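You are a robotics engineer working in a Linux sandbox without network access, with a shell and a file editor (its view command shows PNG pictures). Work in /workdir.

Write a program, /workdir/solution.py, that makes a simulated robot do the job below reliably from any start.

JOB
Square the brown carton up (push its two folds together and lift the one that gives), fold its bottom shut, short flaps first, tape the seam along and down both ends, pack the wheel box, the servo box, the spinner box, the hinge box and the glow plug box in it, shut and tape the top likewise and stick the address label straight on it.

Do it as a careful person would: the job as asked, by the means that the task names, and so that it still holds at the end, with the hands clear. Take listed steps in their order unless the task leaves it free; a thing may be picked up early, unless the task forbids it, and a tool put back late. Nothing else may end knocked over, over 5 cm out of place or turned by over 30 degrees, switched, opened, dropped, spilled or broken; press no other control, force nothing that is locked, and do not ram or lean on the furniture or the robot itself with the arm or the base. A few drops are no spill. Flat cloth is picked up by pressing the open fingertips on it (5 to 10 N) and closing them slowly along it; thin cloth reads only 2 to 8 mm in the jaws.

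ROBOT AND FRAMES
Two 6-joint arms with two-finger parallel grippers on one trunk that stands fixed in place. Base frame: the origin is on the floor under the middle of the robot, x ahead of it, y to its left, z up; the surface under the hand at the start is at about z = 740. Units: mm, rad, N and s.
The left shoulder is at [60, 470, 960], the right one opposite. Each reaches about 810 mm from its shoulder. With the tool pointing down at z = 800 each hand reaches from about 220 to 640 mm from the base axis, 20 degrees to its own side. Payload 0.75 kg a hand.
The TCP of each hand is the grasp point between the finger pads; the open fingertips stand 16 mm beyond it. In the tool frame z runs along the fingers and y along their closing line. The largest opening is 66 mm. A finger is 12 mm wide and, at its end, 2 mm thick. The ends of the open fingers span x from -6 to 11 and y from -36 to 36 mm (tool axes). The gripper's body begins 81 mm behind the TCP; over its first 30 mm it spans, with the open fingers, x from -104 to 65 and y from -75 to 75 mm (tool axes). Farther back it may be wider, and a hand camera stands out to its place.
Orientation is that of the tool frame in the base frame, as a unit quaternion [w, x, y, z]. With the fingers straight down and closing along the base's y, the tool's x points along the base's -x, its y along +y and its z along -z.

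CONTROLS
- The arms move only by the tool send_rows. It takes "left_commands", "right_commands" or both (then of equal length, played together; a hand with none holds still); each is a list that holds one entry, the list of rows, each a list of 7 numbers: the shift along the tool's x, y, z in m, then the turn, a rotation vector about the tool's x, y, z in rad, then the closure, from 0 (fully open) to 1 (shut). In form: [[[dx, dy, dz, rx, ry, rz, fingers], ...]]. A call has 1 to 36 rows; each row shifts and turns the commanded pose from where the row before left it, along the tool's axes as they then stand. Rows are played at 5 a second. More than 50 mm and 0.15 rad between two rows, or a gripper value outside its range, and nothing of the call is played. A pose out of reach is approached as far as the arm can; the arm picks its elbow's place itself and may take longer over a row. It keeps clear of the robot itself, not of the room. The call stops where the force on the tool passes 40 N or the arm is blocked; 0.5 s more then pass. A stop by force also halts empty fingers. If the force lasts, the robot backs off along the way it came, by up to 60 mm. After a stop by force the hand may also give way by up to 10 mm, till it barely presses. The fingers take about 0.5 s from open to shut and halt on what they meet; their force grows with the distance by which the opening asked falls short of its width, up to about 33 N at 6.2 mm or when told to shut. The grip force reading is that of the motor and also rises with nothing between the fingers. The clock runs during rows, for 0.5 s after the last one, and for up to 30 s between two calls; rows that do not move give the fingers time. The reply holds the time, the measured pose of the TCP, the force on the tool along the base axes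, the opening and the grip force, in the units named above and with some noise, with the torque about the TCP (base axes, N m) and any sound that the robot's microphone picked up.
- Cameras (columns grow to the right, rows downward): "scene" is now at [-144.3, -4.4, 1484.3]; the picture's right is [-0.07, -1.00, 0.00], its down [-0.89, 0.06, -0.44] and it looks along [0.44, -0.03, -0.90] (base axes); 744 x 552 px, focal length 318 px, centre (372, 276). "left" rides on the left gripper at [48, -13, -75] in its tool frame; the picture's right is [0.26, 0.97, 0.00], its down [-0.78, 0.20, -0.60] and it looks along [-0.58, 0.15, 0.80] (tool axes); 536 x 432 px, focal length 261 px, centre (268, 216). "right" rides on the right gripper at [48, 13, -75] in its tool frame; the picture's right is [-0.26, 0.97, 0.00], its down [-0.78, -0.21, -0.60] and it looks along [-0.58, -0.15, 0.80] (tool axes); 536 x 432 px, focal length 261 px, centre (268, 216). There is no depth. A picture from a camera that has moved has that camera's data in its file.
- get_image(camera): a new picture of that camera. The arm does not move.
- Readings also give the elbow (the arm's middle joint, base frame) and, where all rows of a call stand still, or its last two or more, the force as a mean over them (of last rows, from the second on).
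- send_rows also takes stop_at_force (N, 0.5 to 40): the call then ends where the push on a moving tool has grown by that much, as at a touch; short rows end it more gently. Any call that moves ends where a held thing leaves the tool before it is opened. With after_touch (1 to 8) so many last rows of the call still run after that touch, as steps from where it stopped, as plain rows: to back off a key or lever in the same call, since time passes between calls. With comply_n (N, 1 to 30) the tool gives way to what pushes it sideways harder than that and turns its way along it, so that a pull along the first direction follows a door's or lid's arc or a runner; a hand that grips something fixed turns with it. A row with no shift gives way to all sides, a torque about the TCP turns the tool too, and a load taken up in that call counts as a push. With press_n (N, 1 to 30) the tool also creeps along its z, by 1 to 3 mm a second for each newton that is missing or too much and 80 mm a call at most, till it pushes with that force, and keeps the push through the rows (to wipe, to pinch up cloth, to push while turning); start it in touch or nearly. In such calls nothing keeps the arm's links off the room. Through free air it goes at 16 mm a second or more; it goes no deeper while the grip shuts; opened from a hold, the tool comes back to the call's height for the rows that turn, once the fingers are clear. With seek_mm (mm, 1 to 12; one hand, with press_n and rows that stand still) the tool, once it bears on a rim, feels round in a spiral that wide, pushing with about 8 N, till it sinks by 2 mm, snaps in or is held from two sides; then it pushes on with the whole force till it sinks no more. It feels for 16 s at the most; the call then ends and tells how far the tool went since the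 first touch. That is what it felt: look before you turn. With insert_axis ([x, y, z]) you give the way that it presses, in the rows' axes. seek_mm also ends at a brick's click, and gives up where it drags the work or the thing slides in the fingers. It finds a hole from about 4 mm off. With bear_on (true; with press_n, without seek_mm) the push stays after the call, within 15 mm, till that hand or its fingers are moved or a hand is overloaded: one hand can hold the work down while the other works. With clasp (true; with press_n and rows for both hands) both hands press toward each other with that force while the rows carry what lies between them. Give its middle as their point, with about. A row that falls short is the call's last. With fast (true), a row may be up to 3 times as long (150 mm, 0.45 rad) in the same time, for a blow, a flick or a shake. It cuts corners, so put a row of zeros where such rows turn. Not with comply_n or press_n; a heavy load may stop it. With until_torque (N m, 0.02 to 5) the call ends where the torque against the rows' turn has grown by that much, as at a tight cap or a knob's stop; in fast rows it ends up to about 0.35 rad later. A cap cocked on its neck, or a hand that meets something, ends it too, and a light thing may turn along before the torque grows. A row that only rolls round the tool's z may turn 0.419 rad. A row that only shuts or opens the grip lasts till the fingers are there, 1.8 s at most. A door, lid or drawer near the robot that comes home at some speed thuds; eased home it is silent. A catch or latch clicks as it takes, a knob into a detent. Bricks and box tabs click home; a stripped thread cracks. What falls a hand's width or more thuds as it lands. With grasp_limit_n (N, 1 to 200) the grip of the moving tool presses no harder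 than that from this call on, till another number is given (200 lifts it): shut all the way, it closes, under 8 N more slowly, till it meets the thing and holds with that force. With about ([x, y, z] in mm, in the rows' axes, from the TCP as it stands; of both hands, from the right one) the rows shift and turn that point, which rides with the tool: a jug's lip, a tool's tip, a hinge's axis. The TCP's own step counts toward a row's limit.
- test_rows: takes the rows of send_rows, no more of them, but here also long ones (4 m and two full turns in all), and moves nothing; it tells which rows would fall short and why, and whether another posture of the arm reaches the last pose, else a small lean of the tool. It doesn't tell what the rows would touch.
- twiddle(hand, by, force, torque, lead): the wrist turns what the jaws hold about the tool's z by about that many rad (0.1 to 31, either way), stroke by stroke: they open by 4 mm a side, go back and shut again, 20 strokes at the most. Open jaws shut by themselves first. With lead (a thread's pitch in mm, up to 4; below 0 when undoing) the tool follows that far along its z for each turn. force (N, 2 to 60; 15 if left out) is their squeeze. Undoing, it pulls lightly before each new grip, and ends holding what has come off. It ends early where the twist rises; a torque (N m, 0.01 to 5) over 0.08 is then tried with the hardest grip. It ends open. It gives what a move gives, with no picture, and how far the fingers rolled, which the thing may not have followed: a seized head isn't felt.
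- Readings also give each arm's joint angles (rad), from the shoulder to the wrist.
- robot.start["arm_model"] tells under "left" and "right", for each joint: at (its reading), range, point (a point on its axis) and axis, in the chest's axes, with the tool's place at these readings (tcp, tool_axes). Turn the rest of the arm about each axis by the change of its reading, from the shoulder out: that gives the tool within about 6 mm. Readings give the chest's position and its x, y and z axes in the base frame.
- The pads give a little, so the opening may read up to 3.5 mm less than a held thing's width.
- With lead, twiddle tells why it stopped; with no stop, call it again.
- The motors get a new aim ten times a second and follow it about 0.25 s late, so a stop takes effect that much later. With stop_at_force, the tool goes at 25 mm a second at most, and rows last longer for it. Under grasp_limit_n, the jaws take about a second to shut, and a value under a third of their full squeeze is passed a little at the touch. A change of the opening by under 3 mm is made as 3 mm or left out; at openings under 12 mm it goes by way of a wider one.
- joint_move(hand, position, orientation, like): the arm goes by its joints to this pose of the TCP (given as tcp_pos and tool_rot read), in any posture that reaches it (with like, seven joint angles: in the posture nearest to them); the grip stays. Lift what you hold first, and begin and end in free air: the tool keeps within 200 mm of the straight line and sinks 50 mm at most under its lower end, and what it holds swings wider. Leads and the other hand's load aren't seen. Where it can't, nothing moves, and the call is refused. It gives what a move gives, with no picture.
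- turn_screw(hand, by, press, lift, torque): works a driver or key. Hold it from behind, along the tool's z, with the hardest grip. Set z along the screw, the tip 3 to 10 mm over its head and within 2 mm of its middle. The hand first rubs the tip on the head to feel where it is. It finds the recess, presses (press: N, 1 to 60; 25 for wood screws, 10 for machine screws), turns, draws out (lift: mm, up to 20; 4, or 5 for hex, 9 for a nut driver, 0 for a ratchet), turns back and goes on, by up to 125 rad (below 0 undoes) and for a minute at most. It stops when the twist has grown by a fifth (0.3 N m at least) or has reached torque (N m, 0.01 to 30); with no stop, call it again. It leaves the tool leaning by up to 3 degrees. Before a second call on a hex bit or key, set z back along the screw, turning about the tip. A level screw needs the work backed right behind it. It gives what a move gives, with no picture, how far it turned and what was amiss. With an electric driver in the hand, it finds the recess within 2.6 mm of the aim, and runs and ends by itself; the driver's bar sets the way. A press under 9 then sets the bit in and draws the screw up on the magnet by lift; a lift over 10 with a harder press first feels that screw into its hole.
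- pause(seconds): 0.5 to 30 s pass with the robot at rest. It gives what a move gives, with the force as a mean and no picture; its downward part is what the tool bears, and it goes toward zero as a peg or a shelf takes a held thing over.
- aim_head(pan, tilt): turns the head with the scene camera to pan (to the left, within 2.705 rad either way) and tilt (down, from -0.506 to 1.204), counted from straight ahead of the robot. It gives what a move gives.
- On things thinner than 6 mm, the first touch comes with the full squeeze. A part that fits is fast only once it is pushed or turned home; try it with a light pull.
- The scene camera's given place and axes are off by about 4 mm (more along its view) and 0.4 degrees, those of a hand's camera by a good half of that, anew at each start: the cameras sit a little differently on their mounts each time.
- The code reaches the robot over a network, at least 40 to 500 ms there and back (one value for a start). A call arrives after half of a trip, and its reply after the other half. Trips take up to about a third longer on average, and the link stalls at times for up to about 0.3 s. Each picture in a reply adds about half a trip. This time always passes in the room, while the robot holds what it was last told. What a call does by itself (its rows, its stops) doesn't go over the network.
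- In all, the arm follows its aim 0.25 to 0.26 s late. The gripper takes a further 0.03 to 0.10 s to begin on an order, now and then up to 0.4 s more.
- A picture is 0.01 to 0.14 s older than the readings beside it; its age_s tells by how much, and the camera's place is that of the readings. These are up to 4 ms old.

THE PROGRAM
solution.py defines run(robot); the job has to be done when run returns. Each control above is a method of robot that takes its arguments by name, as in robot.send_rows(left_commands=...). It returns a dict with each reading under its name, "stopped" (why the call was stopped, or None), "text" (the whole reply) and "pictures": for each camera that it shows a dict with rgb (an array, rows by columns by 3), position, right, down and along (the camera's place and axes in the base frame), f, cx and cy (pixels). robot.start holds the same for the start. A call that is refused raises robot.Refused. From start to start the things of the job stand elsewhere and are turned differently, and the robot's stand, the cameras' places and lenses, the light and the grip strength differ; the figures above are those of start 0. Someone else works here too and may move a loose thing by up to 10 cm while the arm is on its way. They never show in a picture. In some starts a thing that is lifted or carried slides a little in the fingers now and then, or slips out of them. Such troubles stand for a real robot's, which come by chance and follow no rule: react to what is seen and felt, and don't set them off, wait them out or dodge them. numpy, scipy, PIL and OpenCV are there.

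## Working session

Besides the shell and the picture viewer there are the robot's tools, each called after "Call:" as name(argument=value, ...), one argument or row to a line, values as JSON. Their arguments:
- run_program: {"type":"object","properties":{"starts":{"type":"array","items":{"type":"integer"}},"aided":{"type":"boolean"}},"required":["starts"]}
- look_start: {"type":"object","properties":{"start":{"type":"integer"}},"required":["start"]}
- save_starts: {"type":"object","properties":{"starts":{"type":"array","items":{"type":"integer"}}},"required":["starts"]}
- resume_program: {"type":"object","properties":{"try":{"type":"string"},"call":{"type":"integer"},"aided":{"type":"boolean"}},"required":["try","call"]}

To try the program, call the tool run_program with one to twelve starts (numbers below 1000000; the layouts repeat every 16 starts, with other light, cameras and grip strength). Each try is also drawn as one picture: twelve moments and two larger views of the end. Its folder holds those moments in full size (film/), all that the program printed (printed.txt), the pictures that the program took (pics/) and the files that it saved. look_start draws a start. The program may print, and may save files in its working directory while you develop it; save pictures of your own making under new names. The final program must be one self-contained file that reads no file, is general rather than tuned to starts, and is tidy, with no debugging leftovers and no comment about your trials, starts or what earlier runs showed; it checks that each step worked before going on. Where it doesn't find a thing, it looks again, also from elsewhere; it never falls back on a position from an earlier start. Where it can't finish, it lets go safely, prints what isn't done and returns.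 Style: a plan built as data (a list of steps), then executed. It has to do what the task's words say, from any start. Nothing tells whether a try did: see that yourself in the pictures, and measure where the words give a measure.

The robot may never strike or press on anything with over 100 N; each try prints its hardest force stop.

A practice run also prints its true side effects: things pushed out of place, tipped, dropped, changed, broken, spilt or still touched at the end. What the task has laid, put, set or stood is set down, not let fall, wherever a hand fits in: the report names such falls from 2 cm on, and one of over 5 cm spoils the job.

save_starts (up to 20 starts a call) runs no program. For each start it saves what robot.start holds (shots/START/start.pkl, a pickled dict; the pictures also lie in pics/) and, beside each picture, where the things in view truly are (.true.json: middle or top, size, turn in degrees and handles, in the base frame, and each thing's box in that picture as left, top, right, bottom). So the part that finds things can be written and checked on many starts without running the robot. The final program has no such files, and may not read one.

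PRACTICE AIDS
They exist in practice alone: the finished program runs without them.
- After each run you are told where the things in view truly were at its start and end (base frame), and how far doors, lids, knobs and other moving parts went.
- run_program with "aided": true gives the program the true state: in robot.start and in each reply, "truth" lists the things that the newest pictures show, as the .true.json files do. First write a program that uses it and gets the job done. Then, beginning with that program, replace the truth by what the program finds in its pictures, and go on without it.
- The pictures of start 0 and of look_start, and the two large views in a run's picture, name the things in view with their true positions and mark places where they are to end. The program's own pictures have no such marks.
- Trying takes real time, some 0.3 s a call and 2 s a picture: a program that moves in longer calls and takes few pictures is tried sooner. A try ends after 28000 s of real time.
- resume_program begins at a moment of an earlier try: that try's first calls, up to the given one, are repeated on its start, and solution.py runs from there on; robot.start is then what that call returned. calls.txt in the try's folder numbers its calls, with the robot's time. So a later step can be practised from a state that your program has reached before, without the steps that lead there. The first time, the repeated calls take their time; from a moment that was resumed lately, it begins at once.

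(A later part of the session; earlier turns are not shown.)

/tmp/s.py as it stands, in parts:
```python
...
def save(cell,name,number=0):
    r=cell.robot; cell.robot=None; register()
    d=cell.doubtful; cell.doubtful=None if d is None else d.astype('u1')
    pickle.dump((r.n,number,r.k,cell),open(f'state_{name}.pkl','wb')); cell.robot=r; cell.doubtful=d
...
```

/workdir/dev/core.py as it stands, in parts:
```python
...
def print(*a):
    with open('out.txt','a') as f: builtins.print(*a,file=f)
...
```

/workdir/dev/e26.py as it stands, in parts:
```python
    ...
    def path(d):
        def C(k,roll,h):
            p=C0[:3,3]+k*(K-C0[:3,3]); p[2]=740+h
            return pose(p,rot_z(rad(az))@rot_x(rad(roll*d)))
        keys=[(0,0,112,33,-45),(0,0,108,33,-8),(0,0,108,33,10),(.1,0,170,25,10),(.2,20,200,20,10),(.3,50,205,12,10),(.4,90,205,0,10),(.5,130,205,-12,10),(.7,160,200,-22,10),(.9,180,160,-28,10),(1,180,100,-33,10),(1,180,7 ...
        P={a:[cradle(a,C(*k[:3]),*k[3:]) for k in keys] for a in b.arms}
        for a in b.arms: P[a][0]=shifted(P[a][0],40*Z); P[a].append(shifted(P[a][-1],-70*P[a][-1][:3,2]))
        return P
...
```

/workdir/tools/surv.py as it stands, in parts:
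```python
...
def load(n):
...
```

View /workdir/runs/135_start224/film.png

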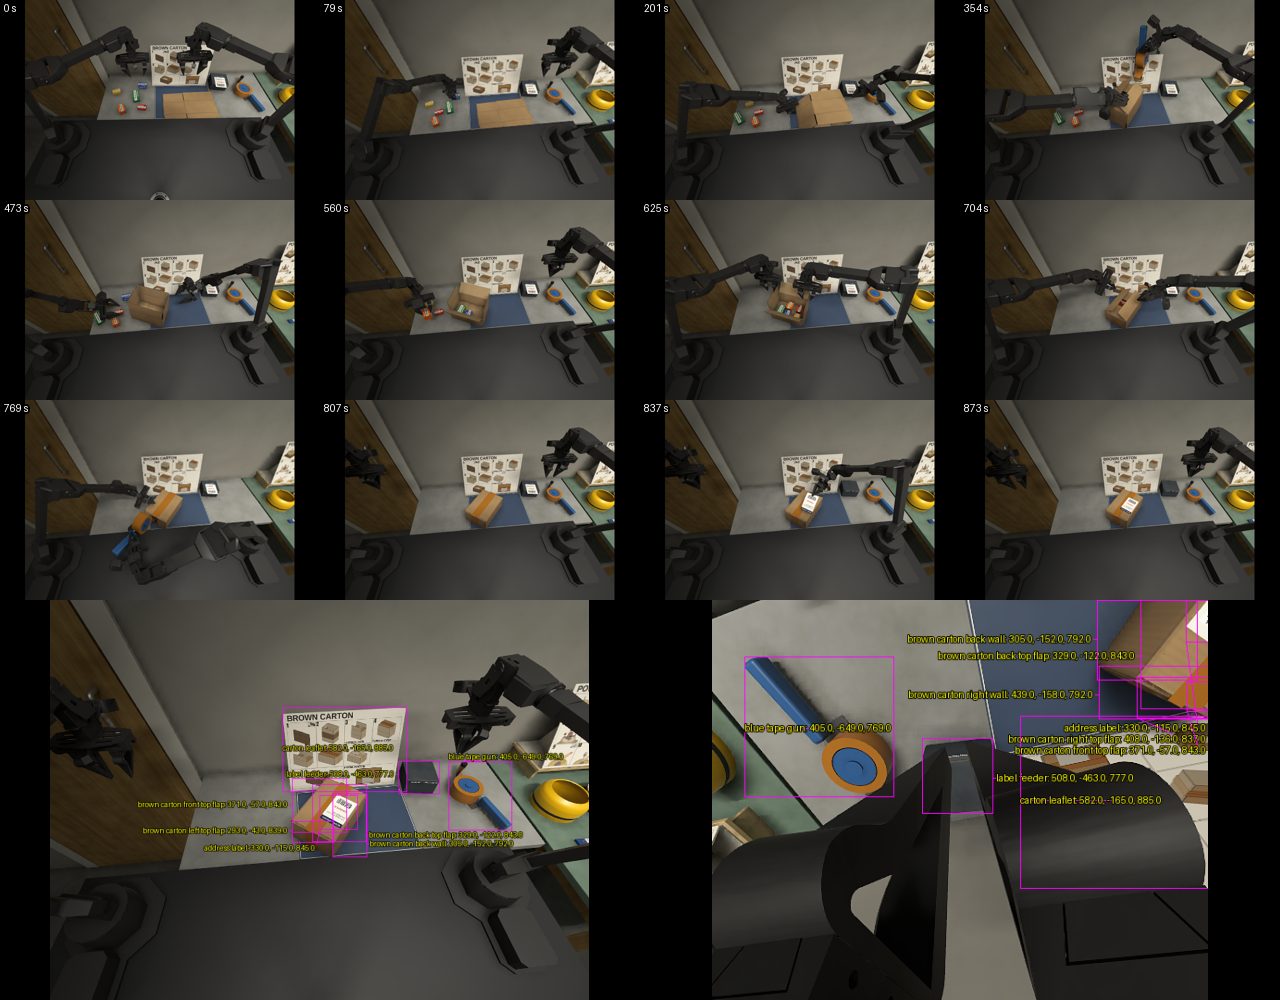

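```bash
cd /workdir; ls runs/135_start224/pics | tail -8; head -3 runs/135_start224/calls.txt | cut -c1-200; python3 - <<'E'
import glob,json,os,numpy as np
from PIL import Image, ImageDraw
tiles=[]
for s in range(221,233):
    fs=sorted(glob.glob(f'/workdir/runs/135_start{s}/pics/*scene.png'))
    im=Image.open(fs[-1]).convert('RGB').crop((230,160,470,360)).resize((480,400),Image.LANCZOS)
    ImageDraw.Draw(im).text((4,4),f'{s} {os.path.basename(fs[-1])} n={len(fs)}',fill='yellow'); tiles.append(im)
M=Image.new('RGB',(480*4,400*3))
for i,t in enumerate(tiles): M.paste(t,(480*(i%4),400*(i//4)))
M.save('/tmp/ends.png')
E
```

```text
386_scene.json
386_scene.png
388_scene.json
388_scene.png
399_scene.json
399_scene.png
400_scene.json
400_scene.png
1 0.8 s joint_move
2 1.8 s joint_move
3 3.0 s aim_head
```

View /tmp/ends.png

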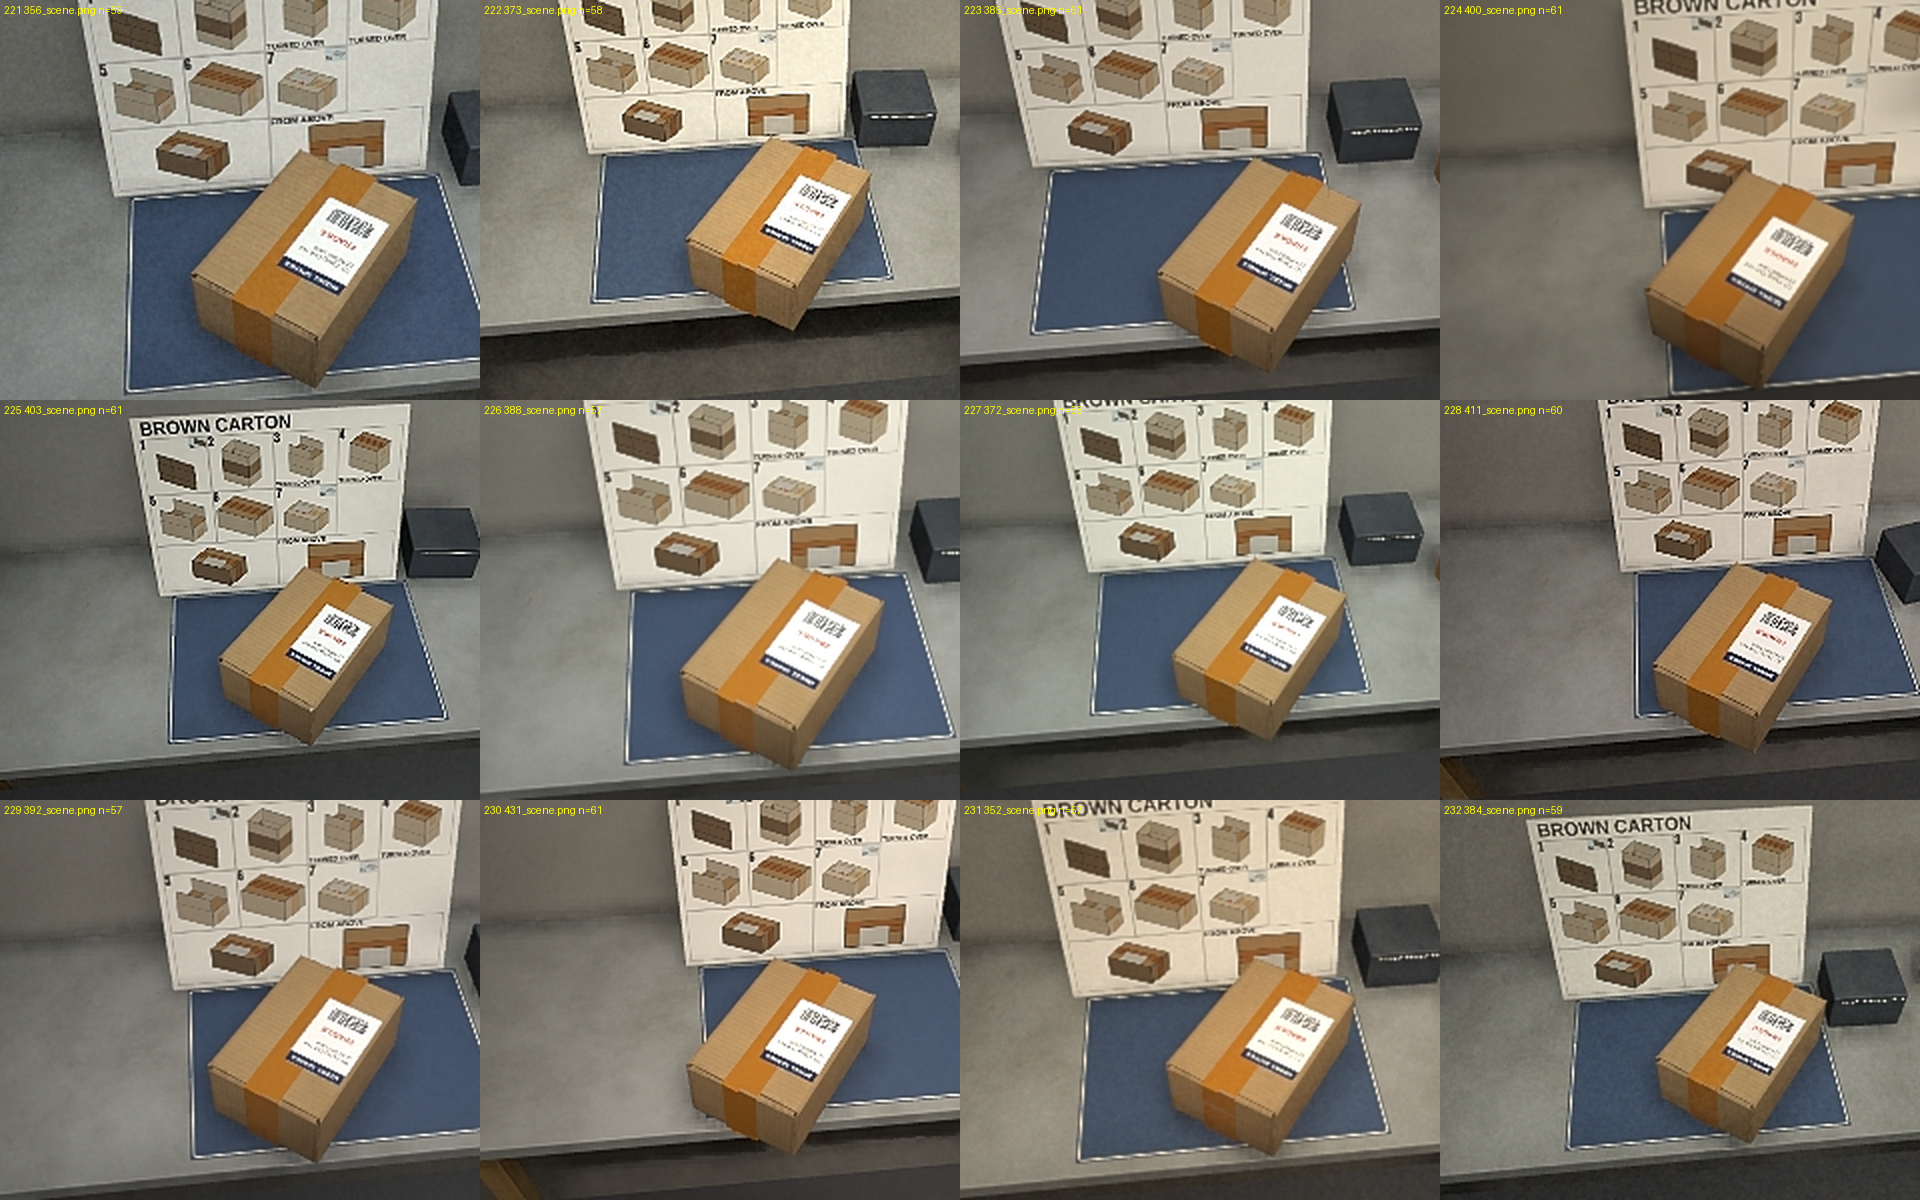

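```bash
cd /workdir; python3 - <<'E'
import glob,json,os,numpy as np,cv2
from PIL import Image, ImageDraw
def proj(j,p):
    d=np.array(p,float)-j['position']; z=d@np.array(j['along'])
    return j['cx']+j['f']*(d@np.array(j['right']))/z, j['cy']+j['f']*(d@np.array(j['down']))/z
tiles=[];ends=[]
for s in range(221,233):
    best=None
    for f in sorted(glob.glob(f'/workdir/runs/135_start{s}/pics/*scene.png')):
        j=json.load(open(f[:-3]+'json'))
        try: u,v=proj(j,(380,-90,800))
        except Exception: u,v=370,270
        im=Image.open(f).convert('RGB').crop((int(u-45),int(v-45),int(u+45),int(v+45)))
        h=cv2.cvtColor(np.array(im),cv2.COLOR_RGB2HSV)
        sc=((h[...,0]>50)&(h[...,0]<90)&(h[...,1]>110)&(h[...,2]>40)).sum()**.5*(((h[...,0]<5)|(h[...,0]>172))&(h[...,1]>150)&(h[...,2]>50)).sum()**.5
        n=int(os.path.basename(f)[:3])
        if n>200 and (best is None or sc>best[0]): best=(sc,f,u,v)
    _,f,u,v=best
    im=Image.open(f).convert('RGB').crop((int(u-55),int(v-55),int(u+55),int(v+55))).resize((330,330),Image.LANCZOS)
    ImageDraw.Draw(im).text((4,4),f'{s} {os.path.basename(f)}',fill='yellow'); tiles.append(im)
    for f in sorted(glob.glob(f'/workdir/runs/135_start{s}/pics/*right.png')):
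        j=json.load(open(f[:-3]+'json')); a=np.array(j['along']); p=j['position']
        if a[0]<-0.3 and a[1]>0 and p[0]>450 and p[1]>-330 and int(os.path.basename(f)[:3])>100:
            im=Image.open(f).convert('RGB').resize((248,200)); ImageDraw.Draw(im).text((4,4),f'{s} {os.path.basename(f)}',fill='yellow'); ends.append(im)
M=Image.new('RGB',(330*6,330*2+200*((len(ends)+7)//8)))
for i,t in enumerate(tiles): M.paste(t,(330*(i%6),330*(i//6)))
for i,t in enumerate(ends): M.paste(t,(248*(i%8),660+200*(i//8)))
M.save('/tmp/packed.png'); print(len(ends))
# label against the carton's long axis (left to right short top flap)
for s,l,r,a in ((222,(376,-49),(494,-137),55),(224,(293,-43),(408,-136),52),(225,(323,-44),(434,-141),51),(227,(329,-40),(445,-131),53),(228,(324,-45),(442,-133),55),(229,(323,-43),(439,-135),52),(230,(326,-44),(443,-134),54),(231,(327,-40),(443,-131),53),(232,(329,-51),(445,-142),54),(221,(389,-91),(447,-137),52),(223,(373.5,-77),(432,-122),54),(226,(375,-86.5),(432,-132),53)):
    print(s, round(a-90-np.degrees(np.arctan2(r[1]-l[1],r[0]-l[0])),1), end='; ')
E
grep -n "open(\|pickle\|truth\|log(" solution.py | head; grep -n "print(" solution.py; head -20 solution.py
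```

```text
24
222 1.7; 224 1.0; 225 2.1; 227 1.1; 228 1.7; 229 0.4; 230 1.6; 231 1.1; 232 2.1; 221 0.4; 223 1.6; 226 1.6; 2518:            print(f'The {arm.side} hand could not be taken clear: {trouble}.')
2527:            print(f'Could not {step.name}: {amiss}.')
2529:            print('Not done:', '; '.join(step.name for step in PLAN[number:]))
from collections import namedtuple
from copy import copy
from itertools import product

import cv2
import numpy as np
from scipy.optimize import least_squares
from scipy.spatial import cKDTree
from scipy.spatial.transform import Rotation

# Lengths are in mm, angles in rad unless a name or call says degrees. A pose is a 4x4 matrix.

PI = np.pi
X, Y, Z = np.eye(3)
rad, deg = np.radians, np.degrees
norm = np.linalg.norm

BENCH = 740.0
```

View /tmp/packed.png

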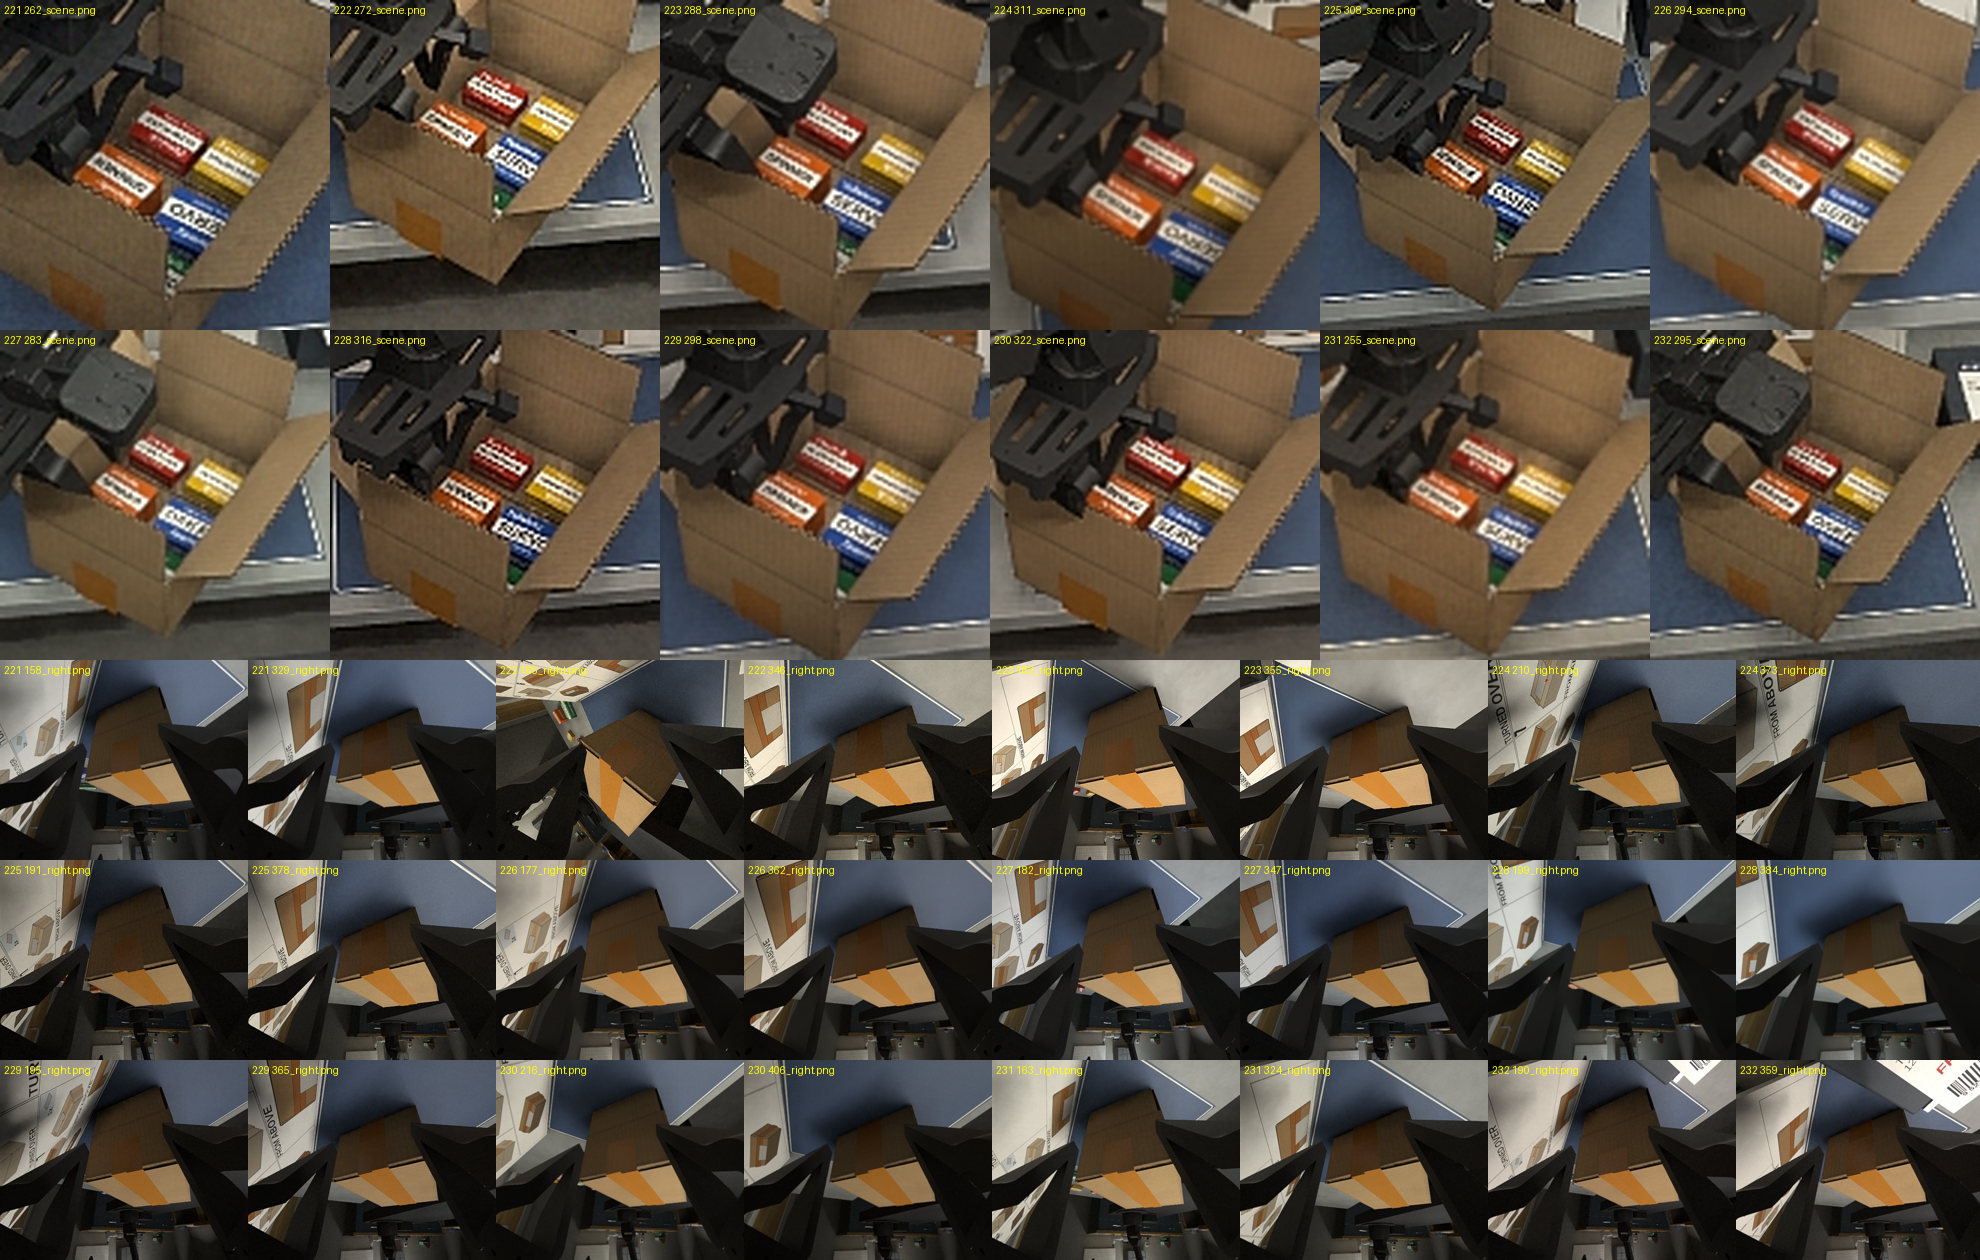

